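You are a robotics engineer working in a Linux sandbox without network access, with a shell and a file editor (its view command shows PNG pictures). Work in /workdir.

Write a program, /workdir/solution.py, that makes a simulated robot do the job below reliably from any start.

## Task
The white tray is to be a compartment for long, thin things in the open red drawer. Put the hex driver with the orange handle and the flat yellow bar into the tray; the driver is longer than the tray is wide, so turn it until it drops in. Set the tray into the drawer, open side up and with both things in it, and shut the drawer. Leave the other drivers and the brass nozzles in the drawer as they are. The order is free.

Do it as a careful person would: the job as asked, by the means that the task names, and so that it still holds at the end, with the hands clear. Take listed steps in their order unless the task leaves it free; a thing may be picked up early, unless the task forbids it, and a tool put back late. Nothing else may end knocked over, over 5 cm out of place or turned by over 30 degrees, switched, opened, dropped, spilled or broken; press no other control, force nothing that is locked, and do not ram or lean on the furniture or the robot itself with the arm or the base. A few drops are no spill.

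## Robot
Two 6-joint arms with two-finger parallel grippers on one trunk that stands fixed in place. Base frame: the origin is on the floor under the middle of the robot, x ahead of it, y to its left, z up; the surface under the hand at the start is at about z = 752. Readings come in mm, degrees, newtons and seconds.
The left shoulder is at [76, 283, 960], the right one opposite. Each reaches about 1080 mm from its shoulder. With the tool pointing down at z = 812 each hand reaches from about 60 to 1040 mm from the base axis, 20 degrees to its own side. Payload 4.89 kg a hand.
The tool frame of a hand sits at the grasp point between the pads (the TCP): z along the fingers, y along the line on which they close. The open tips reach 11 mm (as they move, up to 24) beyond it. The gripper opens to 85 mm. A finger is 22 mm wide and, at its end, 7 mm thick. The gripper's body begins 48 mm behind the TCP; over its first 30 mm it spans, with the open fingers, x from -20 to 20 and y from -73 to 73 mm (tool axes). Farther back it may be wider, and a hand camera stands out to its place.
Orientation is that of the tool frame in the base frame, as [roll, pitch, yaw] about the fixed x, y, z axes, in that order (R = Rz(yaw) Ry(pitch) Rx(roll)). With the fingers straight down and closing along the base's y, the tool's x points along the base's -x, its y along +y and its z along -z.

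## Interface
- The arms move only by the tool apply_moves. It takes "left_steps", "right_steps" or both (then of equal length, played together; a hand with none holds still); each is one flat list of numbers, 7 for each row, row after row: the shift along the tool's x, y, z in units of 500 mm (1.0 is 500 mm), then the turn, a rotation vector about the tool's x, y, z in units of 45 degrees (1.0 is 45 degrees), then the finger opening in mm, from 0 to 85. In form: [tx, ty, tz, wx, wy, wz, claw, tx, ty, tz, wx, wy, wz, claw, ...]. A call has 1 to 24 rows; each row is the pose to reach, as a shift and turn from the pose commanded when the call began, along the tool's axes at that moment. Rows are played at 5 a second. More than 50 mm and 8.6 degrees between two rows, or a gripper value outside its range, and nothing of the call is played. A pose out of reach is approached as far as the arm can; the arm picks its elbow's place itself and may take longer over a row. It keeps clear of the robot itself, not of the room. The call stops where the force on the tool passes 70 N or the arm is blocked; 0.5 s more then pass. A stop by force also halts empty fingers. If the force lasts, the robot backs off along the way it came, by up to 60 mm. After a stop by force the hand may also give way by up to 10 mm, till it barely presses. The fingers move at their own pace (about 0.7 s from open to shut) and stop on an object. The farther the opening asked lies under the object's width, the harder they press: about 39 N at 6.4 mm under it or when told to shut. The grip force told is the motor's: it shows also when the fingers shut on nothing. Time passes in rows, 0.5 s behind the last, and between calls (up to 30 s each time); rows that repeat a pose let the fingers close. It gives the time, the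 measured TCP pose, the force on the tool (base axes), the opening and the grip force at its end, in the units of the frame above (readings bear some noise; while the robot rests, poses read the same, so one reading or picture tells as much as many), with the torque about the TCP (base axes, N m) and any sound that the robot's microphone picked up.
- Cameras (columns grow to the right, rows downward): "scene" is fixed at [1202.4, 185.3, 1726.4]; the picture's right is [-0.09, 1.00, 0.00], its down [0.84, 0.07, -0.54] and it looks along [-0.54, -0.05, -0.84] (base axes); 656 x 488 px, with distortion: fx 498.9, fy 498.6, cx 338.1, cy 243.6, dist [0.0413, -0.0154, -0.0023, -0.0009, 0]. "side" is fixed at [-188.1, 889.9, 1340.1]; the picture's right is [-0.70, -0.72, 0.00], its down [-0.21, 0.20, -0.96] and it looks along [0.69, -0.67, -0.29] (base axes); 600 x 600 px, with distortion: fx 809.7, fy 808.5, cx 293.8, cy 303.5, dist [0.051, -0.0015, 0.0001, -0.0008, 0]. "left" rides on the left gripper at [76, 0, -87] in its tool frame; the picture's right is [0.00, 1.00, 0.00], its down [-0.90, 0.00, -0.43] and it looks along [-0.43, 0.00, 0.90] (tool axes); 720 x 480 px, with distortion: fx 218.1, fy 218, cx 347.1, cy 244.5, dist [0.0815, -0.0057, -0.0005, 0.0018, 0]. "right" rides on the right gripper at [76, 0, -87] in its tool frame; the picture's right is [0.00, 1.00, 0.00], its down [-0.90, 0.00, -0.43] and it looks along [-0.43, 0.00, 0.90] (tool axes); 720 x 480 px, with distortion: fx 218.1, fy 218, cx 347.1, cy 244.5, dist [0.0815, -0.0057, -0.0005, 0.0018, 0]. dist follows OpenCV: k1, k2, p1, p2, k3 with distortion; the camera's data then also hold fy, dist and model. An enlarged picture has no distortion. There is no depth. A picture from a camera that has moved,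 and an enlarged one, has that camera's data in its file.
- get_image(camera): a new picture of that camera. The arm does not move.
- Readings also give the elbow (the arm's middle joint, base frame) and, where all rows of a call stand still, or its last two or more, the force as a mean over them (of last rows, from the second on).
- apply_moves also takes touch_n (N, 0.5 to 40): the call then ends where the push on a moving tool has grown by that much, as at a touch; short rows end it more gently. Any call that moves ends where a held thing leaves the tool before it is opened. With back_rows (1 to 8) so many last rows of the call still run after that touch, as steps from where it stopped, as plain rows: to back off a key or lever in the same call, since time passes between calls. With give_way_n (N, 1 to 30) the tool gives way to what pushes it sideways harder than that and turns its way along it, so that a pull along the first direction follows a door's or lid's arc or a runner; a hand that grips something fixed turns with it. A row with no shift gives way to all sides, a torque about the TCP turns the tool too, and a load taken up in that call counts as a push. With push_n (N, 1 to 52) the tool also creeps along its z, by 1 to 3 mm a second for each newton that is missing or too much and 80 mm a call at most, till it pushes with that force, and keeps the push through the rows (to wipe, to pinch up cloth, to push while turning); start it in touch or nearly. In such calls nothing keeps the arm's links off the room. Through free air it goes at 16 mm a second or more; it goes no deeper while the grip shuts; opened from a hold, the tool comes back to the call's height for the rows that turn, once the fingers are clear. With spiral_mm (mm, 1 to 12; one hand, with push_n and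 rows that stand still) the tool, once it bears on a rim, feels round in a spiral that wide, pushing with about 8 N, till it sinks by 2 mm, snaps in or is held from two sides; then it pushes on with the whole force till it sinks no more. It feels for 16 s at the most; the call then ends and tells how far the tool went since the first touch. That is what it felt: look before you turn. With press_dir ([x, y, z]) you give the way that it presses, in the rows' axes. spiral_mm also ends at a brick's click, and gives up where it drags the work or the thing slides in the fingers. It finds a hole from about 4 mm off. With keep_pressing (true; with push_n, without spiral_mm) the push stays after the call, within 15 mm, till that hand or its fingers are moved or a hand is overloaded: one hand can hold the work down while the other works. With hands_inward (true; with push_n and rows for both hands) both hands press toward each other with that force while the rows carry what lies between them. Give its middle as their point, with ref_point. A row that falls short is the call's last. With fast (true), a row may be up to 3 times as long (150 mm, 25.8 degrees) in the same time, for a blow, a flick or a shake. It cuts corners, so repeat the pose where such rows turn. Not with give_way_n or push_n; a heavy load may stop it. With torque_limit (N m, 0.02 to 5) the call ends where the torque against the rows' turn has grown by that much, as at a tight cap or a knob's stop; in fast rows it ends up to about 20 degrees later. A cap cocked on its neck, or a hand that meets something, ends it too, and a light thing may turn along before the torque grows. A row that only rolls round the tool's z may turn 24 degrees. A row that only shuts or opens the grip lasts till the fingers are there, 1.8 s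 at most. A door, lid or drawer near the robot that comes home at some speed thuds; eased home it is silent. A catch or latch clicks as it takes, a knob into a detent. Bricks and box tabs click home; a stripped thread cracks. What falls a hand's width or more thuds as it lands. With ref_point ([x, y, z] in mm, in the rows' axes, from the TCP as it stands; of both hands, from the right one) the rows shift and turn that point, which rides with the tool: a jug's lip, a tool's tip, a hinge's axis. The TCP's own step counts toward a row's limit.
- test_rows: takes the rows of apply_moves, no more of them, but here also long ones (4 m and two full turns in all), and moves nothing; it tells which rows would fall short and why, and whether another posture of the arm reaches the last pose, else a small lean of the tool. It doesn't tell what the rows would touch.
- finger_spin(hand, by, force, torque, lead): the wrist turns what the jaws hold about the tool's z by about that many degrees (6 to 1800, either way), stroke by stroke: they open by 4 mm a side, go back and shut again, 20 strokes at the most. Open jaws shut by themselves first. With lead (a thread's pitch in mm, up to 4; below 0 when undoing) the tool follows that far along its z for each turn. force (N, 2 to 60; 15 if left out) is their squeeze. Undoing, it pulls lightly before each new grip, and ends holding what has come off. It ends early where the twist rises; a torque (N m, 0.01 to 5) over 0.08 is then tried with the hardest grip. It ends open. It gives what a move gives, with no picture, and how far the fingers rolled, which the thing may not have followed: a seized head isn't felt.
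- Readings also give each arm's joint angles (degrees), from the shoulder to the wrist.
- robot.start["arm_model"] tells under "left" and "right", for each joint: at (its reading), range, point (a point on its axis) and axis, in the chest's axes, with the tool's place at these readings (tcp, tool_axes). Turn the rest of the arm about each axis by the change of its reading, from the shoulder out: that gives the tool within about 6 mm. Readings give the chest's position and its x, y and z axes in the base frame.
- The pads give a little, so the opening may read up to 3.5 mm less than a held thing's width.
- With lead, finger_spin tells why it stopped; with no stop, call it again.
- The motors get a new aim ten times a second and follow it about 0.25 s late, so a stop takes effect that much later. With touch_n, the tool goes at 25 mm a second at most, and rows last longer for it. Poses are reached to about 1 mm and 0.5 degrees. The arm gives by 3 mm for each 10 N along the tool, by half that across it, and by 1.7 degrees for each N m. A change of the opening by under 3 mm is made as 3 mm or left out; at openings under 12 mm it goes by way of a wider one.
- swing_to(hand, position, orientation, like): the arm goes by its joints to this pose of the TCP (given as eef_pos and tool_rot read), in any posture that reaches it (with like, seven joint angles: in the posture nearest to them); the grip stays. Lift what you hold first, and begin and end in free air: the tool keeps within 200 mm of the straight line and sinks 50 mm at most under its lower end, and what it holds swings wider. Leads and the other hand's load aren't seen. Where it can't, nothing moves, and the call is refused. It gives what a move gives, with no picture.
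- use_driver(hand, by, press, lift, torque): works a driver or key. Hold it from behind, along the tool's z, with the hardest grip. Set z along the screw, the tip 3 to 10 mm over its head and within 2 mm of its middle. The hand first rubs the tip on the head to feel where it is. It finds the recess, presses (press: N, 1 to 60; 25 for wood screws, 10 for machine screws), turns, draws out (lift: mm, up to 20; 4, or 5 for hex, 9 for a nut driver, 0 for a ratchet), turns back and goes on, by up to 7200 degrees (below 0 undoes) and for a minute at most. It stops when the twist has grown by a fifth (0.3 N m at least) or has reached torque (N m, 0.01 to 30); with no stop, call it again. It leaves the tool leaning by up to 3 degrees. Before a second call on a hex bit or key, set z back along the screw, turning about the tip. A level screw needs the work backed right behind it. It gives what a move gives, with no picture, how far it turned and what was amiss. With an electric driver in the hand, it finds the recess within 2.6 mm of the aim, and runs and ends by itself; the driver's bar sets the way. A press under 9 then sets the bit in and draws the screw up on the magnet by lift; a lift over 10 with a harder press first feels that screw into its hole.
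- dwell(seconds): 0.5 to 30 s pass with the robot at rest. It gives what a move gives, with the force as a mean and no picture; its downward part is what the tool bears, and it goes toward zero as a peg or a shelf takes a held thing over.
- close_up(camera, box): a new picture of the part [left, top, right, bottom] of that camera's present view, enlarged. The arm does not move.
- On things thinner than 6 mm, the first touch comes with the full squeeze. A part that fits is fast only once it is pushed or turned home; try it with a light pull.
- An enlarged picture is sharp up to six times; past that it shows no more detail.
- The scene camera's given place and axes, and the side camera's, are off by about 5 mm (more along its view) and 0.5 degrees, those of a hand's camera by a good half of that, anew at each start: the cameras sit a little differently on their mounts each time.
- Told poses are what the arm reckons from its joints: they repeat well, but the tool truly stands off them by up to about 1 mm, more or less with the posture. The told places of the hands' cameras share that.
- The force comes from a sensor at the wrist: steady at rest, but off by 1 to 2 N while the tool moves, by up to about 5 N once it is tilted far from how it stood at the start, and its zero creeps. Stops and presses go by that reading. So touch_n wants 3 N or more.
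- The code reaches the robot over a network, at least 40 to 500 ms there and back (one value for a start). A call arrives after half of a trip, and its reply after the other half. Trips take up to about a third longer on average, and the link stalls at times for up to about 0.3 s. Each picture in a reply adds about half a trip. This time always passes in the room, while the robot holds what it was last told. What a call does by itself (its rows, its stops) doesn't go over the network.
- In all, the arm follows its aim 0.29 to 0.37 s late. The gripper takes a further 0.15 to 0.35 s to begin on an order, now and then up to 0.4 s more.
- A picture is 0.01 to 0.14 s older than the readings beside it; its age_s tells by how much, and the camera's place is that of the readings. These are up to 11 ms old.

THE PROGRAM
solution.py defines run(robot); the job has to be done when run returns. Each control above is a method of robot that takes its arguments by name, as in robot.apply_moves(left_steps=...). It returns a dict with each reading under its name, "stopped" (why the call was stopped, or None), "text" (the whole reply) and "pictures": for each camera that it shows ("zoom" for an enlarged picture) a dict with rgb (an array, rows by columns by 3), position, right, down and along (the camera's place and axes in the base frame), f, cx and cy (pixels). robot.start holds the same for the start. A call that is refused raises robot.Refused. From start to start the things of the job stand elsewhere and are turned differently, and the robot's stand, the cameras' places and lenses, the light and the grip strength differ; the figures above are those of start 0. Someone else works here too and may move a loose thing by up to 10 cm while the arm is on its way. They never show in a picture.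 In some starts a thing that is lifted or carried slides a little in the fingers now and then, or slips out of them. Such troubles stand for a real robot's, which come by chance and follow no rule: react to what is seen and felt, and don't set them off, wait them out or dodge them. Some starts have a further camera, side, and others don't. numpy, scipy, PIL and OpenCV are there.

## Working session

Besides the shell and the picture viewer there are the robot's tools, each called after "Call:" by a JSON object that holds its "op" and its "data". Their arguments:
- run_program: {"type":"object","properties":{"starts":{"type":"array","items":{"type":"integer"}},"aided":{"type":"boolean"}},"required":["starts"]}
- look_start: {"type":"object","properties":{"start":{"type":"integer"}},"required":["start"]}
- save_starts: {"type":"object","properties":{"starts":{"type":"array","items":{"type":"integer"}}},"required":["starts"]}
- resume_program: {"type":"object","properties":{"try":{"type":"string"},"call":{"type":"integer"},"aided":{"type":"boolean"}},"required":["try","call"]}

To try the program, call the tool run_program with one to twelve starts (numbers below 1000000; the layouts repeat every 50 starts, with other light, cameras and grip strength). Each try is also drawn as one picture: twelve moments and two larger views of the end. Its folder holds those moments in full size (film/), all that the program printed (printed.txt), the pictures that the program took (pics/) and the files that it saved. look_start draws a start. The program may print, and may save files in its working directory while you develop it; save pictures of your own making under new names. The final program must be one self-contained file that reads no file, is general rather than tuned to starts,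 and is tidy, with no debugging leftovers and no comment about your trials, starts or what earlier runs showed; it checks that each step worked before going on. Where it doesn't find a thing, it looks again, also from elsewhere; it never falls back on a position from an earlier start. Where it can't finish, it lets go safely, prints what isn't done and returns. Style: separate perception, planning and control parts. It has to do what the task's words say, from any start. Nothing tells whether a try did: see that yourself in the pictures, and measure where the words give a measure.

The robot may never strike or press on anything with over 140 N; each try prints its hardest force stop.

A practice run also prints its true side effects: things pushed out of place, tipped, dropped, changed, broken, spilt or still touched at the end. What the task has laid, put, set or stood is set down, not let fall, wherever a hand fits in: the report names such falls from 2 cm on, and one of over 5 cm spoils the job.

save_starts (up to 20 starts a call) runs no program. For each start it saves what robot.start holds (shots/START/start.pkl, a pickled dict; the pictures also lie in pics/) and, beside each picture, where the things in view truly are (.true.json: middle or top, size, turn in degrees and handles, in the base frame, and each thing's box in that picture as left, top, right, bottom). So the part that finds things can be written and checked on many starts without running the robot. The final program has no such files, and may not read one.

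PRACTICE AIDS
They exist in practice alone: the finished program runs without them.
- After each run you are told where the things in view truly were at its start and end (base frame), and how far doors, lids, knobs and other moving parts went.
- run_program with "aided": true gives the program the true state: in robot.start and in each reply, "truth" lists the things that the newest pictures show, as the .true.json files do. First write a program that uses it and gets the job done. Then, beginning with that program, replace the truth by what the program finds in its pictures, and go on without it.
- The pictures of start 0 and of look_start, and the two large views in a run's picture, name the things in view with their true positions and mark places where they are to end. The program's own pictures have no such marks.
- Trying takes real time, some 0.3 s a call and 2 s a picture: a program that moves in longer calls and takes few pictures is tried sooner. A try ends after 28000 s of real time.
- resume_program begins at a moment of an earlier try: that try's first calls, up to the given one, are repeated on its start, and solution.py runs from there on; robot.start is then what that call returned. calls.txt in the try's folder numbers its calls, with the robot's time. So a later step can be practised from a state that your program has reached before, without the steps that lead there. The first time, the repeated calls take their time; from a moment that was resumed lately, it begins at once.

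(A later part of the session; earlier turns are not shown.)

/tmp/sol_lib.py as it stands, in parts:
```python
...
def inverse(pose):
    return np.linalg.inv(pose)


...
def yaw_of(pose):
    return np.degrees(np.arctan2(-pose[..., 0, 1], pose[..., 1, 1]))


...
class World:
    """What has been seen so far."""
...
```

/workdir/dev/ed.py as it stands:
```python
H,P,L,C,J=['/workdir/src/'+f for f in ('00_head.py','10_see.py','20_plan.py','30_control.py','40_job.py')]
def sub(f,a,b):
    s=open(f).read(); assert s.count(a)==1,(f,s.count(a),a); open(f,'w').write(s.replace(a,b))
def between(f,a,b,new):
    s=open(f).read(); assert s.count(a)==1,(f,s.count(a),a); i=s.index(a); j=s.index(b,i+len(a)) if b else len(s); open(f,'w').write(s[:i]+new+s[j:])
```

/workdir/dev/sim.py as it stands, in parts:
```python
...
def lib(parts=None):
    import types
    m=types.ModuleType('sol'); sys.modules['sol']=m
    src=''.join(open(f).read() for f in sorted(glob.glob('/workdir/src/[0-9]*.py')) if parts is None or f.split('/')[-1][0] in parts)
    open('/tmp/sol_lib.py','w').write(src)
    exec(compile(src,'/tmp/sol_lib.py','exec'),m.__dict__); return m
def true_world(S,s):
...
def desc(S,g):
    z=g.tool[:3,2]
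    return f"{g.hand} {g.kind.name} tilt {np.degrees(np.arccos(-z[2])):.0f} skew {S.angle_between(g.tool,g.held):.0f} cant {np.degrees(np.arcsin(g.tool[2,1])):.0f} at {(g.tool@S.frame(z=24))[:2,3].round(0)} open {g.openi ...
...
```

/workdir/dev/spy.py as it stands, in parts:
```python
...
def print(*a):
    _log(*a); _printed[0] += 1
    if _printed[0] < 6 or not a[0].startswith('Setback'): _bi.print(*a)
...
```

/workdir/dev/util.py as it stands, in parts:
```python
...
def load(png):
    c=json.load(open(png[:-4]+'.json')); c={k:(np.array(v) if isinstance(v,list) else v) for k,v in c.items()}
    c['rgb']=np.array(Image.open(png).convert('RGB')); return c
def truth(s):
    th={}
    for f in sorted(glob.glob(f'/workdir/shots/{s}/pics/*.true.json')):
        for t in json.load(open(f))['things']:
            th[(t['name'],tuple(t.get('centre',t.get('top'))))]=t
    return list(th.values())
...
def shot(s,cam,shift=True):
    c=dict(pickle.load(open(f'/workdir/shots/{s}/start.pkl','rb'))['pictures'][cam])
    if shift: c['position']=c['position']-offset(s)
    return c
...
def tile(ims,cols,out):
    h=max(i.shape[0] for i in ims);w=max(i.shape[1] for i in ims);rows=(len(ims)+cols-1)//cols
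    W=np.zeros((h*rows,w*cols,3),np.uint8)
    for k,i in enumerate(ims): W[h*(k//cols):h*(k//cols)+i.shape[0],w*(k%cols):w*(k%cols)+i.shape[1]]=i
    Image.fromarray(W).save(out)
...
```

View /tmp/miss.png

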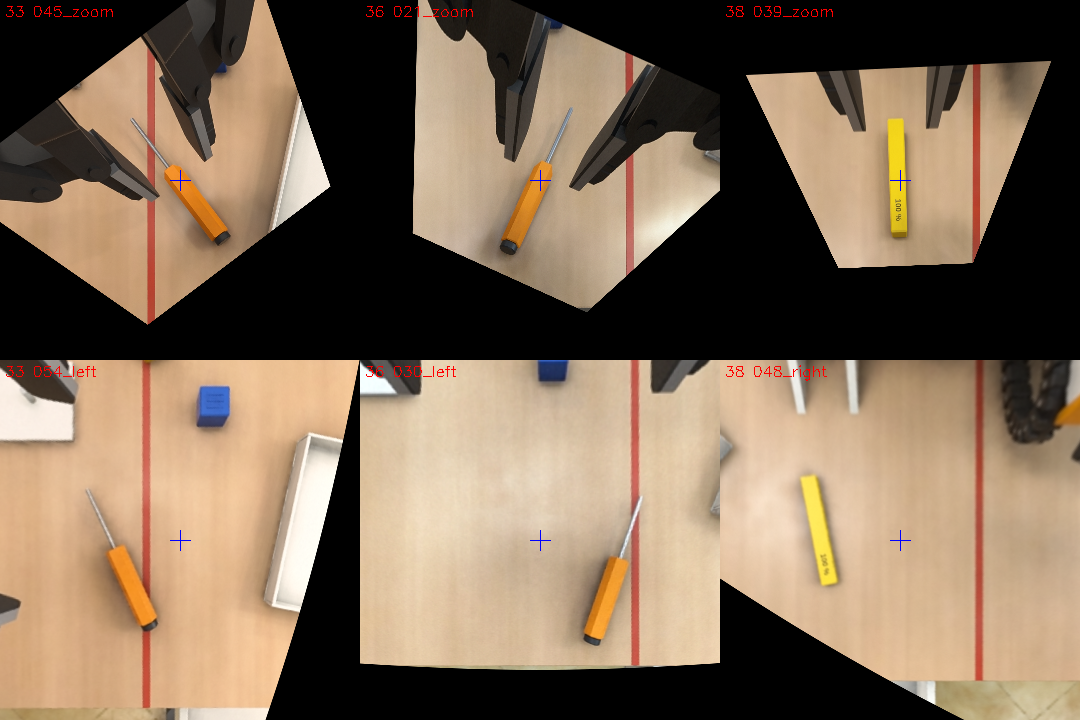

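Call:
{"op": "run_program", "data": {"starts": [40,41,42,43,44,45,46,47,48,49]}}

```text
start 40: the program ran to its end; ended at 164 s after 67 calls; force stops 0; side effects: none; picture: runs/024_start40/film.png
truly, at the start (base frame, mm): hex driver middle [780.0, 154.0, 910.0], turned -29.0 degrees; white sorting tray top [901.0, -35.0, 903.0], turned -69.0 degrees; test bar middle [792.0, -208.0, 905.0], turned 159.0 degrees; sorting tray middle [901.0, -35.0, 911.0], turned -69.0 degrees; inside of the third island drawer top [544.0, -33.0, 752.0], turned -90.0 degrees; third island drawer middle [486.0, -33.0, 784.0], slid to 300.0 (shut 0.0, open 312.0); brass nozzle middle [498.0, -243.0, 762.0], turned -77.0 degrees; brass nozzle middle [497.0, -207.0, 762.0], turned -104.0 degrees; hex driver middle [597.0, 82.0, 762.0], turned -77.0 degrees; white printer model dial middle [965.0, -275.0, 940.0], turned to -0.0 degrees (shut 0.0, open 60.0); brass nozzle middle [498.0, -153.0, 762.0], turned -84.0 degrees; hex driver middle [406.0, 87.0, 762.0], turned -78.0 degrees; white printer gantry middle [1008.0, -425.0, 1232.0], slid to -0.0 (shut -100.0, open 10.0); white printer bed carriage middle [1023.0, -425.0, 1021.0], slid to -0.0 (shut -50.0, open 30.0); brass nozzle middle [499.0, -114.0, 762.0], turned -76.0 degrees; white printer build plate middle [1023.0, -425.0, 1057.0], turned -90.0 degrees
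truly, at the end (base frame, mm): hex driver middle [817.0, 90.0, 765.0], turned -78.0 degrees; test bar middle [776.0, 77.0, 760.0], turned 102.0 degrees; sorting tray middle [802.0, 82.0, 763.0], turned -78.0 degrees; third island drawer middle [786.0, -33.0, 784.0], slid to -0.0 (shut 0.0, open 312.0)
truly, parts that move: third island drawer slides from 0 (shut) to 312 (open) mm: 300 at the start, -0 to 300 on the way, -0 at the end; white printer model dial turns from 0 (shut) to 60 (open) degrees: -0 at the start, -0 to -0 on the way, -0 at the end; white printer gantry slides from -100 (shut) to 10 (open) mm: -0 at the start, -0 to -0 on the way, -0 at the end; white printer bed carriage slides from -50 (shut) to 30 (open) mm: -0 at the start, -0 to -0 on the way, -0 at the end; third pull-out board slides from 0 (shut) to 300 (open) mm: 0 at the start, 0 to 0 on the way, 0 at the end; second island drawer slides from 0 (shut) to 312 (open) mm: 0 at the start, 0 to 0 on the way, 0 at the end
Done: both things lie in the tray, the tray is in the drawer, and the drawer is shut.

start 41: the program ran to its end; ended at 177 s after 67 calls; force stops 0; side effects: none; picture: runs/024_start41/film.png
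truly, at the start (base frame, mm): hex driver middle [752.0, 296.0, 910.0], turned 107.0 degrees; white sorting tray top [935.0, -58.0, 903.0], turned 176.0 degrees; test bar middle [750.0, 58.0, 905.0], turned 92.0 degrees; sorting tray middle [935.0, -58.0, 911.0], turned 176.0 degrees; inside of the third island drawer top [594.0, -33.0, 752.0], turned -90.0 degrees; third island drawer middle [536.0, -33.0, 784.0], slid to 300.0 (shut 0.0, open 312.0); hex driver middle [647.0, 82.0, 762.0], turned -77.0 degrees; hex driver middle [456.0, 87.0, 762.0], turned -78.0 degrees; brass nozzle middle [548.0, -153.0, 762.0], turned -84.0 degrees; brass nozzle middle [547.0, -207.0, 762.0], turned -104.0 degrees; brass nozzle middle [549.0, -114.0, 762.0], turned -76.0 degrees; brass nozzle middle [548.0, -243.0, 762.0], turned -77.0 degrees; brass nozzle middle [548.0, -60.0, 762.0], turned -97.0 degrees
truly, at the end (base frame, mm): hex driver middle [869.0, 78.0, 765.0], turned -78.0 degrees; test bar middle [829.0, 66.0, 760.0], turned -78.0 degrees; sorting tray middle [854.0, 70.0, 763.0], turned 102.0 degrees; third island drawer middle [836.0, -33.0, 784.0], slid to -0.0 (shut 0.0, open 312.0)
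truly, parts that move: third island drawer slides from 0 (shut) to 312 (open) mm: 300 at the start, -0 to 300 on the way, -0 at the end; white printer gantry slides from -100 (shut) to 10 (open) mm: -0 at the start, -0 to -0 on the way, -0 at the end; white printer model dial turns from 0 (shut) to 60 (open) degrees: -0 at the start, -0 to -0 on the way, -0 at the end; white printer bed carriage slides from -50 (shut) to 30 (open) mm: -0 at the start, -0 to -0 on the way, -0 at the end; second island drawer slides from 0 (shut) to 312 (open) mm: 0 at the start, 0 to 0 on the way, 0 at the end; third pull-out board slides from 0 (shut) to 300 (open) mm: 0 at the start, 0 to 0 on the way, 0 at the end; second pull-out board slides from 0 (shut) to 300 (open) mm: 0 at the start, 0 to 0 on the way, 0 at the end
Done: both things lie in the tray, the tray is in the drawer, and the drawer is shut.

start 42: the program ran to its end; ended at 140 s after 66 calls; force stops 0; side effects: none; picture: runs/024_start42/film.png
truly, at the start (base frame, mm): hex driver middle [748.0, 348.0, 910.0], turned -141.0 degrees; white sorting tray top [817.0, 73.0, 903.0], turned 4.0 degrees; test bar middle [811.0, -113.0, 905.0], turned -43.0 degrees; sorting tray middle [817.0, 73.0, 911.0], turned 4.0 degrees; inside of the third island drawer top [594.0, -33.0, 752.0], turned -90.0 degrees; third island drawer middle [536.0, -33.0, 784.0], slid to 300.0 (shut 0.0, open 312.0); brass nozzle middle [548.0, -153.0, 762.0], turned -84.0 degrees; brass nozzle middle [547.0, -207.0, 762.0], turned -104.0 degrees; brass nozzle middle [549.0, -114.0, 762.0], turned -76.0 degrees; brass nozzle middle [548.0, -243.0, 762.0], turned -77.0 degrees; brass nozzle middle [548.0,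 -60.0, 762.0], turned -97.0 degrees; hex driver middle [456.0, 87.0, 762.0], turned -78.0 degrees
truly, at the end (base frame, mm): hex driver middle [864.0, 90.0, 765.0], turned 101.0 degrees; test bar middle [822.0, 81.0, 760.0], turned -78.0 degrees; sorting tray middle [847.0, 85.0, 763.0], turned -78.0 degrees; third island drawer middle [836.0, -33.0, 784.0], slid to -0.0 (shut 0.0, open 312.0)
truly, parts that move: third island drawer slides from 0 (shut) to 312 (open) mm: 300 at the start, 0 to 300 on the way, -0 at the end; white printer gantry slides from -100 (shut) to 10 (open) mm: -0 at the start, -0 to -0 on the way, -0 at the end; white printer model dial turns from 0 (shut) to 60 (open) degrees: -0 at the start, -0 to -0 on the way, -0 at the end; white printer bed carriage slides from -50 (shut) to 30 (open) mm: -0 at the start, -0 to -0 on the way, -0 at the end; second island drawer slides from 0 (shut) to 312 (open) mm: 0 at the start, 0 to 0 on the way, 0 at the end; second pull-out board slides from 0 (shut) to 300 (open) mm: 0 at the start, 0 to 0 on the way, 0 at the end; third pull-out board slides from 0 (shut) to 300 (open) mm: 0 at the start, 0 to 0 on the way, 0 at the end
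Done: both things lie in the tray, the tray is in the drawer, and the drawer is shut.

start 43: the program ran to its end; ended at 17 s after 14 calls; force stops 0; side effects: none; picture: runs/024_start43/film.png
truly, at the start (base frame, mm): hex driver middle [487.0, 372.0, 910.0], turned -124.0 degrees; white sorting tray top [664.0, 365.0, 903.0], turned -161.0 degrees; test bar middle [1012.0, 476.0, 905.0], turned 148.0 degrees; sorting tray middle [664.0, 365.0, 911.0], turned -161.0 degrees; inside of the third island drawer top [514.0, 114.0, 752.0], turned -45.0 degrees; third island drawer middle [473.0, 72.0, 784.0], slid to 300.0 (shut 0.0, open 312.0); printed cube middle [685.0, 698.0, 914.0], turned 45.0 degrees; brass nozzle middle [501.0, 62.0, 762.0], turned -52.0 degrees; brass nozzle middle [539.0, 25.0, 762.0], turned -31.0 degrees; brass nozzle middle [566.0, -3.0, 762.0], turned -39.0 degrees; printed cube middle [692.0, 790.0, 914.0], turned 70.0 degrees; memory stick middle [827.0, 573.0, 905.0], turned 75.0 degrees; brass nozzle middle [603.0, -43.0, 762.0], turned -59.0 degrees; hex driver middle [331.0, 101.0, 762.0], turned -33.0 degrees; brass nozzle middle [630.0, -68.0, 762.0], turned -32.0 degrees; gear board middle [543.0, 854.0, 913.0], turned 135.0 degrees
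truly, at the end (base frame, mm): hex driver middle [487.0, 372.0, 910.0], turned -124.0 degrees; white sorting tray top [664.0, 365.0, 903.0], turned -161.0 degrees; test bar middle [1012.0, 476.0, 905.0], turned 148.0 degrees; sorting tray middle [664.0, 365.0, 911.0], turned -161.0 degrees; inside of the third island drawer top [514.0, 114.0, 752.0], turned -45.0 degrees; third island drawer middle [473.0, 72.0, 784.0], slid to 300.0 (shut 0.0, open 312.0); second island drawer middle [272.0, 698.0, 784.0], slid to 0.0 (shut 0.0, open 312.0); gear board middle [543.0, 854.0, 913.0], turned 135.0 degrees; printed cube middle [685.0, 698.0, 914.0], turned 45.0 degrees
truly, parts that move: third island drawer slides from 0 (shut) to 312 (open) mm: 300 at the start, 300 to 300 on the way, 300 at the end; second island drawer slides from 0 (shut) to 312 (open) mm: 0 at the start, 0 to 0 on the way, 0 at the end
Gave up: the open drawer was not found. Not done: the driver is not in the tray; the bar is not in the tray; the tray is not in the drawer; the drawer is not shut.

start 44: the program ran to its end; ended at 169 s after 68 calls; force stops 0; side effects: none; picture: runs/024_start44/film.png
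truly, at the start (base frame, mm): hex driver middle [877.0, 42.0, 910.0], turned 56.0 degrees; white sorting tray top [719.0, -30.0, 903.0], turned 0.0 degrees; test bar middle [685.0, -383.0, 905.0], turned -108.0 degrees; sorting tray middle [719.0, -30.0, 911.0], turned 0.0 degrees; inside of the third island drawer top [544.0, -83.0, 752.0], turned -90.0 degrees; third island drawer middle [486.0, -83.0, 784.0], slid to 300.0 (shut 0.0, open 312.0); brass nozzle middle [498.0, -293.0, 762.0], turned -77.0 degrees; hex driver middle [406.0, 37.0, 762.0], turned -78.0 degrees; brass nozzle middle [497.0, -257.0, 762.0], turned -104.0 degrees
truly, at the end (base frame, mm): hex driver middle [786.0, 16.0, 765.0], turned 102.0 degrees; test bar middle [829.0, 20.0, 760.0], turned 101.0 degrees; sorting tray middle [803.0, 20.0, 763.0], turned 102.0 degrees; third island drawer middle [786.0, -83.0, 784.0], slid to -0.0 (shut 0.0, open 312.0)
truly, parts that move: third island drawer slides from 0 (shut) to 312 (open) mm: 300 at the start, -0 to 300 on the way, -0 at the end; white printer gantry slides from -100 (shut) to 10 (open) mm: -0 at the start, -0 to -0 on the way, -0 at the end; white printer print head slides from -90 (shut) to 90 (open) mm: 0 at the start, 0 to 0 on the way, 0 at the end; white printer model dial turns from 0 (shut) to 60 (open) degrees: -0 at the start, -0 to -0 on the way, -0 at the end; white printer bed carriage slides from -50 (shut) to 30 (open) mm: -0 at the start, -0 to -0 on the way, -0 at the end; third pull-out board slides from 0 (shut) to 300 (open) mm: 0 at the start, 0 to 0 on the way, 0 at the end; fourth island drawer slides from 0 (shut) to 312 (open) mm: 0 at the start, 0 to 0 on the way, 0 at the end; white printer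 print button slides from 0 (shut) to 3 (open) mm: -0 at the start, -0 to -0 on the way, -0 at the end
Done: both things lie in the tray, the tray is in the drawer, and the drawer is shut.

start 45: the program ran to its end; ended at 155 s after 66 calls; force stops 0; side effects: none; picture: runs/024_start45/film.png
truly, at the start (base frame, mm): hex driver middle [1014.0, 414.0, 910.0], turned 177.0 degrees; white sorting tray top [937.0, 267.0, 903.0], turned 66.0 degrees; test bar middle [758.0, 18.0, 905.0], turned -180.0 degrees; sorting tray middle [937.0, 267.0, 911.0], turned 66.0 degrees; inside of the third island drawer top [594.0, 17.0, 752.0], turned -90.0 degrees; third island drawer middle [536.0, 17.0, 784.0], slid to 300.0 (shut 0.0, open 312.0); brass nozzle middle [548.0, -193.0, 762.0], turned -77.0 degrees; brass nozzle middle [547.0, -157.0, 762.0], turned -104.0 degrees; brass nozzle middle [548.0, -103.0, 762.0], turned -84.0 degrees; brass nozzle middle [549.0, -64.0, 762.0], turned -76.0 degrees; brass nozzle middle [548.0, -10.0, 762.0], turned -97.0 degrees
truly, at the end (base frame, mm): hex driver middle [839.0, 121.0, 765.0], turned -78.0 degrees; test bar middle [880.0, 130.0, 760.0], turned -78.0 degrees; sorting tray middle [855.0, 127.0, 763.0], turned 102.0 degrees; third island drawer middle [836.0, 17.0, 784.0], slid to -0.0 (shut 0.0, open 312.0)
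truly, parts that move: third island drawer slides from 0 (shut) to 312 (open) mm: 300 at the start, -0 to 300 on the way, -0 at the end; white printer gantry slides from -100 (shut) to 10 (open) mm: -0 at the start, -0 to -0 on the way, -0 at the end; white printer model dial turns from 0 (shut) to 60 (open) degrees: -0 at the start, -0 to -0 on the way, -0 at the end; white printer bed carriage slides from -50 (shut) to 30 (open) mm: -0 at the start, -0 to -0 on the way, -0 at the end; second island drawer slides from 0 (shut) to 312 (open) mm: 0 at the start, 0 to 0 on the way, 0 at the end; third pull-out board slides from 0 (shut) to 300 (open) mm: 0 at the start, 0 to 0 on the way, 0 at the end; second pull-out board slides from 0 (shut) to 300 (open) mm: 0 at the start, 0 to 0 on the way, 0 at the end
Done: both things lie in the tray, the tray is in the drawer, and the drawer is shut.

start 46: the program ran to its end; ended at 160 s after 68 calls; force stops 0; side effects: none; picture: runs/024_start46/film.png
truly, at the start (base frame, mm): hex driver middle [898.0, 178.0, 910.0], turned 106.0 degrees; white sorting tray top [912.0, -4.0, 903.0], turned -154.0 degrees; test bar middle [957.0, -282.0, 905.0], turned 137.0 degrees; sorting tray middle [912.0, -4.0, 911.0], turned -154.0 degrees; inside of the third island drawer top [594.0, -33.0, 752.0], turned -90.0 degrees; third island drawer middle [536.0, -33.0, 784.0], slid to 300.0 (shut 0.0, open 312.0); hex driver middle [456.0, 87.0, 762.0], turned -78.0 degrees; hex driver middle [647.0, 82.0, 762.0], turned -77.0 degrees; brass nozzle middle [548.0, -243.0, 762.0], turned -77.0 degrees; brass nozzle middle [547.0, -207.0, 762.0], turned -104.0 degrees; brass nozzle middle [548.0, -60.0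, 762.0], turned -97.0 degrees; brass nozzle middle [548.0, -153.0, 762.0], turned -84.0 degrees; brass nozzle middle [549.0, -114.0, 762.0], turned -76.0 degrees
truly, at the end (base frame, mm): hex driver middle [838.0, 58.0, 765.0], turned -79.0 degrees; test bar middle [879.0, 62.0, 760.0], turned -79.0 degrees; sorting tray middle [854.0, 63.0, 763.0], turned -79.0 degrees; third island drawer middle [836.0, -33.0, 784.0], slid to -0.0 (shut 0.0, open 312.0)
truly, parts that move: third island drawer slides from 0 (shut) to 312 (open) mm: 300 at the start, -0 to 300 on the way, -0 at the end; white printer print head slides from -90 (shut) to 90 (open) mm: 0 at the start, 0 to 0 on the way, 0 at the end; white printer gantry slides from -100 (shut) to 10 (open) mm: -0 at the start, -0 to -0 on the way, -0 at the end; white printer model dial turns from 0 (shut) to 60 (open) degrees: -0 at the start, -0 to -0 on the way, -0 at the end; white printer bed carriage slides from -50 (shut) to 30 (open) mm: -0 at the start, -0 to -0 on the way, -0 at the end; third pull-out board slides from 0 (shut) to 300 (open) mm: 0 at the start, 0 to 0 on the way, 0 at the end; second island drawer slides from 0 (shut) to 312 (open) mm: 0 at the start, 0 to 0 on the way, 0 at the end; white printer home button slides from 0 (shut) to 3 (open) mm: -0 at the start, -0 to -0 on the way, -0 at the end
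Done: both things lie in the tray, the tray is in the drawer, and the drawer is shut.

start 47: the program ran to its end; ended at 180 s after 72 calls; force stops 0; side effects: none; picture: runs/024_start47/film.png
truly, at the start (base frame, mm): hex driver middle [775.0, 284.0, 910.0], turned 109.0 degrees; white sorting tray top [858.0, -45.0, 903.0], turned 101.0 degrees; test bar middle [695.0, -391.0, 905.0], turned -81.0 degrees; sorting tray middle [858.0, -45.0, 911.0], turned 101.0 degrees; inside of the third island drawer top [544.0, -83.0, 752.0], turned -90.0 degrees; third island drawer middle [486.0, -83.0, 784.0], slid to 300.0 (shut 0.0, open 312.0); hex driver middle [597.0, 32.0, 762.0], turned -77.0 degrees; hex driver middle [406.0, 37.0, 762.0], turned -78.0 degrees; brass nozzle middle [498.0, -293.0, 762.0], turned -77.0 degrees; brass nozzle middle [497.0, -257.0, 762.0], turned -104.0 degrees; brass nozzle middle [498.0, -203.0, 762.0], turned -84.0 degrees; brass nozzle middle [499.0, -164.0, 762.0], turned -76.0 degrees; brass nozzle middle [498.0, -110.0, 762.0], turned -97.0 degrees; printed cube middle [930.0, 139.0, 914.0], turned 0.0 degrees
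truly, at the end (base frame, mm): hex driver middle [786.0, 14.0, 765.0], turned 102.0 degrees; test bar middle [828.0, 23.0, 760.0], turned -79.0 degrees; sorting tray middle [802.0, 19.0, 763.0], turned 102.0 degrees; third island drawer middle [786.0, -83.0, 784.0], slid to -0.0 (shut 0.0, open 312.0)
truly, parts that move: third island drawer slides from 0 (shut) to 312 (open) mm: 300 at the start, -0 to 300 on the way, -0 at the end; white printer gantry slides from -100 (shut) to 10 (open) mm: -0 at the start, -0 to -0 on the way, -0 at the end; white printer print head slides from -90 (shut) to 90 (open) mm: 0 at the start, 0 to 0 on the way, 0 at the end; white printer bed carriage slides from -50 (shut) to 30 (open) mm: -0 at the start, -0 to -0 on the way, -0 at the end; white printer model dial turns from 0 (shut) to 60 (open) degrees: -0 at the start, -0 to -0 on the way, -0 at the end; third pull-out board slides from 0 (shut) to 300 (open) mm: 0 at the start, 0 to 0 on the way, 0 at the end; second island drawer slides from 0 (shut) to 312 (open) mm: 0 at the start, 0 to 0 on the way, 0 at the end; second pull-out board slides from 0 (shut) to 300 (open) mm: 0 at the start, 0 to 0 on the way, 0 at the end
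Done: both things lie in the tray, the tray is in the drawer, and the drawer is shut.

start 48: the program ran to its end; ended at 163 s after 82 calls; force stops 0; side effects: none; picture: runs/024_start48/film.png
truly, at the start (base frame, mm): hex driver middle [704.0, 144.0, 910.0], turned -70.0 degrees; white sorting tray top [967.0, 98.0, 903.0], turned 100.0 degrees; test bar middle [703.0, -45.0, 905.0], turned -93.0 degrees; sorting tray middle [967.0, 98.0, 911.0], turned 100.0 degrees; inside of the third island drawer top [544.0, -33.0, 752.0], turned -90.0 degrees; third island drawer middle [486.0, -33.0, 784.0], slid to 300.0 (shut 0.0, open 312.0); brass nozzle middle [497.0, -207.0, 762.0], turned -104.0 degrees; brass nozzle middle [498.0, -243.0, 762.0], turned -77.0 degrees; hex driver middle [597.0, 82.0, 762.0], turned -77.0 degrees; hex driver middle [406.0, 87.0, 762.0], turned -78.0 degrees; brass nozzle middle [498.0, -153.0, 762.0], turned -84.0 degrees; brass nozzle middle [499.0, -114.0, 762.0], turned -76.0 degrees; brass nozzle middle [498.0, -60.0, 762.0], turned -97.0 degrees
truly, at the end (base frame, mm): hex driver middle [785.0, 67.0, 765.0], turned -78.0 degrees; test bar middle [827.0, 73.0, 760.0], turned -77.0 degrees; sorting tray middle [803.0, 69.0, 763.0], turned 102.0 degrees; third island drawer middle [786.0, -33.0, 784.0], slid to -0.0 (shut 0.0, open 312.0)
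truly, parts that move: third island drawer slides from 0 (shut) to 312 (open) mm: 300 at the start, -0 to 300 on the way, -0 at the end; white printer gantry slides from -100 (shut) to 10 (open) mm: -0 at the start, -0 to -0 on the way, -0 at the end; white printer print head slides from -90 (shut) to 90 (open) mm: 0 at the start, 0 to 0 on the way, 0 at the end; white printer model dial turns from 0 (shut) to 60 (open) degrees: -0 at the start, -0 to -0 on the way, -0 at the end; white printer bed carriage slides from -50 (shut) to 30 (open) mm: -0 at the start, -0 to -0 on the way, -0 at the end; third pull-out board slides from 0 (shut) to 300 (open) mm: 0 at the start, 0 to 0 on the way, 0 at the end; second island drawer slides from 0 (shut) to 312 (open) mm: 0 at the start, 0 to 0 on the way, 0 at the end
Done: both things lie in the tray, the tray is in the drawer, and the drawer is shut.

start 49: the program ran to its end; ended at 159 s after 69 calls; force stops 0; side effects: none; picture: runs/024_start49/film.png
truly, at the start (base frame, mm): hex driver middle [936.0, 261.0, 910.0], turned 165.0 degrees; white sorting tray top [748.0, 126.0, 903.0], turned 8.0 degrees; test bar middle [861.0, -43.0, 905.0], turned -43.0 degrees; sorting tray middle [748.0, 126.0, 911.0], turned 8.0 degrees; inside of the third island drawer top [594.0, 17.0, 752.0], turned -90.0 degrees; third island drawer middle [536.0, 17.0, 784.0], slid to 300.0 (shut 0.0, open 312.0); brass nozzle middle [548.0, -193.0, 762.0], turned -77.0 degrees; brass nozzle middle [547.0, -157.0, 762.0], turned -104.0 degrees; brass nozzle middle [548.0, -103.0, 762.0], turned -84.0 degrees; hex driver middle [456.0, 137.0, 762.0], turned -78.0 degrees; brass nozzle middle [549.0, -64.0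, 762.0], turned -76.0 degrees; hex driver middle [647.0, 132.0, 762.0], turned -77.0 degrees; brass nozzle middle [548.0, -10.0, 762.0], turned -97.0 degrees
truly, at the end (base frame, mm): hex driver middle [838.0, 113.0, 765.0], turned -78.0 degrees; test bar middle [878.0, 124.0, 760.0], turned 101.0 degrees; sorting tray middle [854.0, 120.0, 763.0], turned 102.0 degrees; third island drawer middle [836.0, 17.0, 784.0], slid to -0.0 (shut 0.0, open 312.0)
truly, parts that move: third island drawer slides from 0 (shut) to 312 (open) mm: 300 at the start, -0 to 300 on the way, -0 at the end; white printer gantry slides from -100 (shut) to 10 (open) mm: -0 at the start, -0 to -0 on the way, -0 at the end; white printer model dial turns from 0 (shut) to 60 (open) degrees: -0 at the start, -0 to -0 on the way, -0 at the end; white printer bed carriage slides from -50 (shut) to 30 (open) mm: -0 at the start, -0 to -0 on the way, -0 at the end; third pull-out board slides from 0 (shut) to 300 (open) mm: 0 at the start, 0 to 0 on the way, 0 at the end; second island drawer slides from 0 (shut) to 312 (open) mm: 0 at the start, 0 to 0 on the way, 0 at the end; fourth island drawer slides from 0 (shut) to 312 (open) mm: 0 at the start, 0 to 0 on the way, 0 at the end
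Done: both things lie in the tray, the tray is in the drawer, and the drawer is shut.
```

View /workdir/runs/024_start43/film.png

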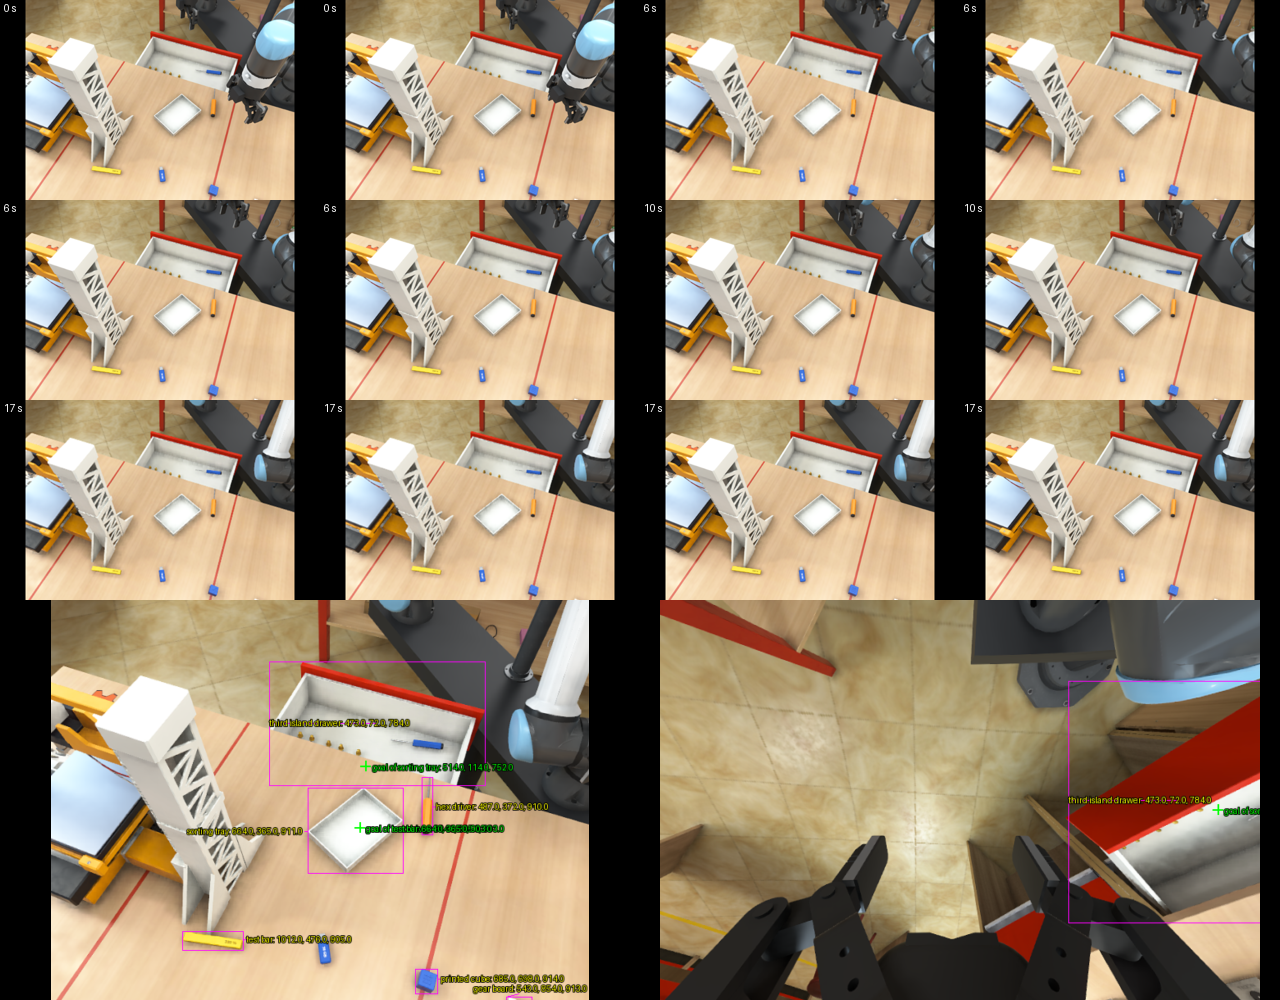

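Call:
{"op": "save_starts", "data": {"starts": [30,31,32,33,34,35,36,37,38,39,40,41,42,43,44,45,46,47,48,49]}}

```text
shots/30: start.pkl, pics/000_scene.true.json, pics/000_right.true.json, pics/000_left.true.json, pics/000_side.true.json
shots/31: start.pkl, pics/000_scene.true.json, pics/000_right.true.json, pics/000_left.true.json, pics/000_side.true.json
shots/32: start.pkl, pics/000_scene.true.json, pics/000_right.true.json, pics/000_left.true.json, pics/000_side.true.json
shots/33: start.pkl, pics/000_scene.true.json, pics/000_right.true.json, pics/000_left.true.json, pics/000_side.true.json
shots/34: start.pkl, pics/000_scene.true.json, pics/000_right.true.json, pics/000_left.true.json, pics/000_side.true.json
shots/35: start.pkl, pics/000_scene.true.json, pics/000_right.true.json, pics/000_left.true.json, pics/000_side.true.json
shots/36: start.pkl, pics/000_scene.true.json, pics/000_right.true.json, pics/000_left.true.json, pics/000_side.true.json
shots/37: start.pkl, pics/000_scene.true.json, pics/000_right.true.json, pics/000_left.true.json, pics/000_side.true.json
shots/38: start.pkl, pics/000_scene.true.json, pics/000_right.true.json, pics/000_left.true.json, pics/000_side.true.json
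shots/39: start.pkl, pics/000_scene.true.json, pics/000_right.true.json, pics/000_left.true.json, pics/000_side.true.json
shots/40: start.pkl, pics/000_scene.true.json, pics/000_right.true.json, pics/000_left.true.json, pics/000_side.true.json
shots/41: start.pkl, pics/000_scene.true.json, pics/000_right.true.json, pics/000_left.true.json, pics/000_side.true.json
shots/42: start.pkl, pics/000_scene.true.json, pics/000_right.true.json, pics/000_left.true.json, pics/000_side.true.json
shots/43: start.pkl, pics/000_scene.true.json, pics/000_right.true.json, pics/000_left.true.json, pics/000_side.true.json
shots/44: start.pkl, pics/000_scene.true.json, pics/000_right.true.json, pics/000_left.true.json, pics/000_side.true.json
shots/45: start.pkl, pics/000_scene.true.json, pics/000_right.true.json, pics/000_left.true.json, pics/000_side.true.json
shots/46: start.pkl, pics/000_scene.true.json, pics/000_right.true.json, pics/000_left.true.json, pics/000_side.true.json
shots/47: start.pkl, pics/000_scene.true.json, pics/000_right.true.json, pics/000_left.true.json, pics/000_side.true.json
shots/48: start.pkl, pics/000_scene.true.json, pics/000_right.true.json, pics/000_left.true.json, pics/000_side.true.json
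shots/49: start.pkl, pics/000_scene.true.json, pics/000_right.true.json, pics/000_left.true.json, pics/000_side.true.json
```

```bash
cd /workdir; cat dev/util.py; ls dev shots; cat /tmp/f2.txt | cut -c1-200
```

```text
import numpy as np, json, pickle, glob, cv2
from PIL import Image, ImageDraw
def load(png):
    c=json.load(open(png[:-4]+'.json')); c={k:(np.array(v) if isinstance(v,list) else v) for k,v in c.items()}
    c['rgb']=np.array(Image.open(png).convert('RGB')); return c
def truth(s):
    th={}
    for f in sorted(glob.glob(f'/workdir/shots/{s}/pics/*.true.json')):
        for t in json.load(open(f))['things']:
            th[(t['name'],tuple(t.get('centre',t.get('top'))))]=t
    return list(th.values())
def offset(s):
    t=[t for t in truth(s) if t['name'].startswith('inside')][0]
    return np.array(t['top'])-[594,17,752]
def shot(s,cam,shift=True):
    c=dict(pickle.load(open(f'/workdir/shots/{s}/start.pkl','rb'))['pictures'][cam])
    if shift: c['position']=c['position']-offset(s)
    return c
def K(c): return np.array([[c['f'],0,c['cx']],[0,c.get('fy',c['f']),c['cy']],[0,0,1.]])
def Rm(c):
    R=np.array([c['right'],c['down'],c['along']]); u,_,v=np.linalg.svd(R); return u@v
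def proj(c,P):
    P=np.asarray(P,float).reshape(-1,3); q=(P-c['position'])@Rm(c).T
    x=q[:,0]/q[:,2]; y=q[:,1]/q[:,2]; k1,k2,p1,p2,k3=c.get('dist',np.zeros(5)); r2=x*x+y*y
    g=1+k1*r2+k2*r2*r2+k3*r2**3
    xd=x*g+2*p1*x*y+p2*(r2+2*x*x); yd=y*g+p1*(r2+2*y*y)+2*p2*x*y
    uv=np.c_[xd*c['f']+c['cx'],yd*c.get('fy',c['f'])+c['cy']]
    uv[(q[:,2]<1)|(r2>5)]=np.nan
    return uv
def ray(c,uv):
    n=cv2.undistortPoints(np.array(uv,float).reshape(-1,1,2),K(c),np.array(c.get('dist',np.zeros(5)),float)).reshape(-1,2)
    d=np.c_[n,np.ones(len(n))]@Rm(c); return d/np.linalg.norm(d,axis=1)[:,None]
def back(c,uv,z,ax=2):
    d=ray(c,uv); return c['position']+d*((z-c['position'][ax])/d[:,ax])[:,None]
def tri(*obs):
    A=np.zeros((3,3));b=np.zeros(3)
    for c,uv in obs:
        d=ray(c,uv)[0]; M=np.eye(3)-np.outer(d,d); A+=M;b+=M@c['position']
    p=np.linalg.solve(A,b); return p.round(0),[np.round(proj(c,p)[0]-uv,1) for c,uv in obs]
def ortho(c,xr,yr,z,s):
    xs=np.arange(xr[0],xr[1],s);ys=np.arange(yr[0],yr[1],s)
    X,Y=np.meshgrid(xs,ys,indexing='ij'); uv=proj(c,np.c_[X.ravel(),Y.ravel(),np.full(X.size,z)]).astype(np.float32)
    uv=np.nan_to_num(uv,nan=-10)
    return cv2.remap(c['rgb'],uv[:,0].reshape(X.shape),uv[:,1].reshape(X.shape),cv2.INTER_CUBIC)
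def drawboxes(c,boxes,scale=1,T=np.eye(4)):
    im=cv2.resize(c['rgb'],None,fx=scale,fy=scale,interpolation=cv2.INTER_CUBIC)
    cols=[(255,0,255),(0,255,0),(0,120,255),(255,0,0),(0,255,255),(255,255,0),(0,0,0)]
    for k,b in enumerate(boxes):
        x,y,z=b[0:2],b[2:4],b[4:6]
        for ax in range(3):
            for i in (0,1):
                for j in (0,1):
                    t=np.linspace(0,1,20); r=[x,y,z]; o=[a for a in range(3) if a!=ax]
                    P=np.zeros((20,3)); P[:,ax]=r[ax][0]+t*(r[ax][1]-r[ax][0]); P[:,o[0]]=r[o[0]][i]; P[:,o[1]]=r[o[1]][j]
                    uv=proj(c,P@T[:3,:3].T+T[:3,3]); uv=uv[~np.isnan(uv[:,0])]
                    if len(uv)>1: cv2.polylines(im,[np.int32(((uv+.5)*scale-.5)*8)],False,cols[k%7],1,cv2.LINE_AA,3)
    return im
def tile(ims,cols,out):
    h=max(i.shape[0] for i in ims);w=max(i.shape[1] for i in ims);rows=(len(ims)+cols-1)//cols
    W=np.zeros((h*rows,w*cols,3),np.uint8)
    for k,i in enumerate(ims): W[h*(k//cols):h*(k//cols)+i.shape[0],w*(k%cols):w*(k%cols)+i.shape[1]]=i
    Image.fromarray(W).save(out)
def crop(c,box,scale):
    l,t,r,b=box; im=cv2.resize(c['rgb'][t:b,l:r],None,fx=scale,fy=scale,interpolation=cv2.INTER_CUBIC)
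    st=20 if scale>=2.5 else 50
    for u in range((l//st+1)*st,r,st):
        x=int((u-l+.5)*scale); cv2.line(im,(x,0),(x,8),(255,0,255)); cv2.putText(im,str(u),(x-10,20),0,.35,(255,0,255))
    for v in range((t//st+1)*st,b,st):
        y=int((v-t+.5)*scale); cv2.line(im,(0,y),(8,y),(255,0,255)); cv2.putText(im,str(v),(10,y+4),0,.35,(255,0,255))
    return im
dev:
core0.py
dbg.py
drop.py
drop2.py
e1.py
e2.py
e3.py
e4.py
e40.py
e41.py
e42.py
e43.py
e44.py
e45.py
e46.py
e47.py
ed.py
final_v1.py
fuzz.py
rp.py
sim.py
spy.py
stray.py
t1.py
t10.py
t11.py
t12.py
t13.py
t14.py
t15.py
t16.py
t17.py
t18.py
t2.py
t3.py
t30.py
t31.py
t32.py
t33.py
t34.py
t35.py
t36.py
t37.py
t38.py
t39.py
t4.py
t40.py
t41.py
t42.py
t43.py
t44.py
t45.py
t5.py
t6.py
t7.py
t8.py
t9.py
tile.py
unused.py
util.py
x23.py
xhead.py

shots:
0
1
10
11
12
13
14
15
16
17
18
19
2
20
21
22
23
24
25
26
27
28
29
3
30
31
32
33
34
35
36
37
38
39
4
40
41
42
43
44
45
46
47
48
49
5
6
7
8
9
704 bench [676. -33.] driver [114. 227.] 150 bar [354.  83.] -163 tray [210.  52.] 103 load  OK cpu 8
   left driver tilt 12 skew 0 cant 0 at [-22.  -0.] open 37 bal 1 cost 7 -> tray [194.  47.]
   left bar tilt 45 skew 0 cant 0 at [8. 0.] open 34 bal 1 cost 38
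   Setback: the bar cannot be taken as planned.
   left bar tilt 45 skew 12 cant 0 at [-6.  1.] open 43 bal 1 cost 41 -> tray [235.  58.]
   left tray tilt 12 skew 0 cant 0 at [-2. 58.] open 21 bal 1 cost 17 -> drawer [-126.  127.]
734 bench [676. -33.] driver [ 77. 175.] -155 bar [391. 103.] -104 tray [197.  55.] -155 load  FAILED cpu 3
   left driver tilt 12 skew 0 cant 0 at [-26.   0.] open 37 bal 1 cost 6 -> tray [188.  70.]
   FAIL no move
ok 159 of 160 cpu 8.3 moves [ 0  1  0 97 59  3]
```

```bash
cd /workdir/dev; export PYTHONPATH=.:$PYTHONPATH; python - <<'E'
from ed import *
f='/workdir/dev/sim.py'
between(f,"def true_world(S,s):","def desc(S,g):",'''def true_world(S,s):
    w=S.World(); F=S.frame
    t=[t for t in truth(s) if t['name'].startswith('inside')][0]
    O=F(*t['top'][:2],0,t['yaw']+90)@F(-594,-17)
    w.bench=O@F(676,17); w.drawer=O@F(378,17)
    for t in truth(s):
        if t['name']=='sorting tray': k=S.TRAY
        elif t['name']=='test bar': k=S.BAR
        elif t['name']=='hex driver' and t['centre'][2]>900: k=S.DRIVER
        else: continue
        w.things[k]=F(*t['centre'][:2],900,t['yaw'])
    w.clutter=[(O@F(x,y,900,a),(-l,l,-b,b,0,30)) for x,y,a,l,b in ((1036,310,0,18,18),(1106,370,25,18,18),(1176,280,50,18,18),(1140,120,30,27,12),(1040,525,0,42,72))]
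    w.contents=[(O@F(548,y,752),(-9,9,-9,9,0,22)) for y in (-193,-157,-103,-64,-10)]+[(O@F(456,137,752,-78),(-77,77,-11,11,0,22)),(O@F(647,132,752,-77),(-77,77,-11,11,0,22))]
    return w
''')
E
python - <<'E'
from sim import *
S=lib('0'); np.set_printoptions(suppress=True,precision=0)
for s in range(50):
    w=true_world(S,s); st=pickle.load(open(f'/workdir/shots/{s}/start.pkl','rb'))
    print(s,w.bench[:2,3],int(round(float(S.yaw_of(w.bench)))),*[f"{k.name[0]} {(S.inverse(w.bench)@w.things[k])[:2,3]}" for k in (S.TRAY,S.DRIVER,S.BAR) if k in w.things],np.array(st['left_eef_pos']),np.array(st['right_eef_pos']))
E
python - <<'E'
from util import *
tile([shot(43,c,False)['rgb'] for c in pickle.load(open('/workdir/shots/43/start.pkl','rb'))['pictures']],2,'/tmp/s43.png')
E
```

```text
0 [676.  17.] 0 t [183. 170.] d [344. 104.] b [72. 71.] [ 564.  344. 1135.] [ 463. -105. 1164.]
1 [676.  17.] 0 t [ 83. 207.] d [158. 400.] b [ 223. -236.] [ 580.  326. 1184.] [ 574. -219. 1106.]
2 [626. -33.] 0 t [177.  25.] d [215. 167.] b [ 198. -236.] [ 453.  141. 1188.] [ 521. -208. 1102.]
3 [626. -33.] 0 t [282.  -1.] d [103. 236.] b [  66. -254.] [ 531.  180. 1171.] [ 512. -227. 1143.]
4 [676.  17.] 0 t [166.   7.] d [ 90. 271.] b [ 168. -184.] [ 630.  258. 1098.] [ 513. -225. 1204.]
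5 [676. -83.] 0 t [251. 110.] d [ 62. 308.] b [ 161. -346.] [ 517.  216. 1202.] [ 537. -251. 1107.]
6 [626. 117.] 0 t [101. -65.] d [93. 66.] b [ 259. -289.] [ 480.  289. 1208.] [ 538. -157. 1149.]
7 [676.  17.] 0 t [132. 204.] d [185. 368.] b [230. -66.] [ 360.  658. 1118.] [ 539. -155. 1123.]
8 [626. -83.] 0 t [299.  38.] d [ 63. 177.] b [120. -71.] [ 547.  120. 1117.] [ 594. -390. 1117.]
9 [676. -33.] 0 t [312.  59.] d [144. 351.] b [369. -78.] [ 623.  341. 1153.] [ 594. -273. 1143.]
10 [726. -33.] 0 t [304.  20.] d [145. 323.] b [  85. -119.] [ 521.  205. 1190.] [ 531. -179. 1180.]
11 [676. -33.] 0 t [325. 105.] d [181. 409.] b [136. -55.] [ 517.  217. 1197.] [ 655. -291. 1103.]
12 [726.  17.] 0 t [285.  54.] d [123. 176.] b [  77. -239.] [ 449.  153. 1205.] [ 563. -228. 1132.]
13 [676. -33.] 0 t [197.  66.] d [198. 426.] b [129. -88.] [ 386.  631. 1114.] [ 524. -197. 1120.]
14 [676. -33.] 0 t [195.  57.] d [ 95. 266.] b [349.  75.] [ 571.  323. 1140.] [ 512. -228. 1174.]
15 [576. -33.] 0 t [218.  21.] d [ 65. 167.] b [ 223. -293.] [ 538.  158. 1166.] [ 549. -362. 1113.]
16 [676. -33.] 0 t [306. -29.] d [ 73. 327.] b [  50. -153.] [ 525.  198. 1190.] [ 518. -214. 1196.]
17 [626. -33.] 0 t [122.  95.] d [318. 132.] b [ 148. -268.] [ 536.  163. 1172.] [ 501. -251. 1196.]
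18 [676. -33.] 0 t [104.  21.] d [169. 442.] b [ 238. -190.] [ 505.  242. 1153.] [ 538. -158. 1099.]
19 [676. -33.] 0 t [ 96. 237.] d [105. 413.] b [118. -33.] [ 565.  242. 1124.] [ 521. -208. 1143.]
20 [526.  17.] 0 t [319.  12.] d [438. 192.] b [ 154. -235.] [ 489.  274. 1151.] [ 528. -188. 1177.]
21 [726. -33.] 0 t [241.  47.] d [239. 427.] b [ 90. -17.] [ 517.  216. 1202.] [ 517. -218. 1194.]
22 [626. -83.] 0 t [288.  47.] d [189. 235.] b [ 152. -114.] [ 568.  215. 1158.] [ 507. -238. 1154.]
23 [726. -83.] 0 t [280. 137.] d [94. 52.] b [ 97. -16.] [ 546.  128. 1102.] [ 648. -402. 1127.]
24 [626.  17.] 0 t [142.  11.] d [ 90. 172.] b [ 289. -248.] [ 567.  259. 1191.] [ 521. -206. 1171.]
25 [726.  17.] 0 t [237.  -4.] d [ 91. -29.] b [  47. -342.] [ 514.  225. 1194.] [ 584. -252. 1165.]
26 [576.  67.] 0 t [130. -38.] d [124. 310.] b [ 222. -340.] [ 512.  229. 1192.] [ 540. -151. 1153.]
27 [676. -83.] 0 t [281.  12.] d [140. 279.] b [  70. -166.] [ 578.  241. 1127.] [ 471. -303. 1181.]
28 [ 576. -133.] 0 t [361. -18.] d [151. 339.] b [149. -76.] [ 458.  123. 1197.] [ 488. -349. 1186.]
29 [626. -33.] 0 t [287. 243.] d [157.  33.] b [ 179. -176.] [ 533.  172. 1114.] [ 549. -292. 1152.]
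30 [676. -83.] 0 t [118. 183.] d [342. 141.] b [  82. -253.] [ 531.  179. 1123.] [ 488. -276. 1141.]
31 [676. -33.] 0 t [174.  16.] d [144. 103.] b [  83. -106.] [ 598.  245. 1153.] [ 495. -262. 1139.]
32 [676. -33.] 0 t [139. 123.] d [ 98. 309.] b [ 92. -41.] [ 590.  321. 1121.] [ 657. -320. 1109.]
33 [676. -33.] 0 t [297.  23.] d [174. 257.] b [ 113. -109.] [ 500.  253. 1206.] [ 518. -215. 1156.]
34 [626.  17.] 0 t [186.  17.] d [146. 287.] b [ 146. -225.] [ 509.  234. 1165.] [ 521. -207. 1111.]
35 [ 576. -133.] 0 t [225. 151.] d [205. 335.] b [386.  17.] [ 544.  136. 1122.] [ 513. -226. 1118.]
36 [676. -83.] 0 t [212. 128.] d [124. 390.] b [ 155. -222.] [ 538.  156. 1141.] [ 610. -284. 1107.]
37 [626.  17.] 0 t [312.  54.] d [187. 270.] b [  88. -245.] [ 526.  193. 1156.] [ 540. -151. 1123.]
38 [676. -33.] 0 t [254.  63.] d [217. 271.] b [ 146. -210.] [ 510.  232. 1134.] [ 543. -304. 1175.]
39 [626. -83.] 0 t [279.  25.] d [161. 299.] b [ 120. -431.] [ 531.  180. 1177.] [ 502. -248. 1176.]
40 [626. -33.] 0 t [275.  -2.] d [154. 187.] b [ 166. -175.] [ 542.  143. 1154.] [ 604. -350. 1110.]
41 [676. -33.] 0 t [259. -25.] d [ 76. 329.] b [74. 91.] [ 552.  229. 1098.] [ 537. -161. 1142.]
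42 [676. -33.] 0 t [141. 106.] d [ 72. 381.] b [135. -80.] [ 511.  231. 1188.] [ 534. -169. 1188.]
43 [572. 172.] 45 t [202.  71.] d [ 81. 202.] b [526. -96.] [ 550.  547. 1152.] [ 473.   38. 1102.]
44 [626. -83.] 0 t [93. 53.] d [251. 125.] b [  59. -300.] [ 451.  148. 1200.] [ 482. -286. 1206.]
45 [676.  17.] 0 t [261. 250.] d [338. 397.] b [82.  1.] [ 562.  299. 1191.] [ 532. -176. 1119.]
46 [676. -33.] 0 t [236.  29.] d [222. 211.] b [ 281. -249.] [ 528.  189. 1115.] [ 513. -227. 1191.]
47 [626. -83.] 0 t [232.  38.] d [149. 367.] b [  69. -308.] [ 546.  126. 1107.] [ 476. -297. 1145.]
48 [626. -33.] 0 t [341. 131.] d [ 78. 177.] b [ 77. -12.] [ 499.  255. 1123.] [ 514. -225. 1156.]
49 [676.  17.] 0 t [ 72. 109.] d [260. 244.] b [185. -60.] [ 504.  320. 1104.] [ 514. -222. 1108.]
```

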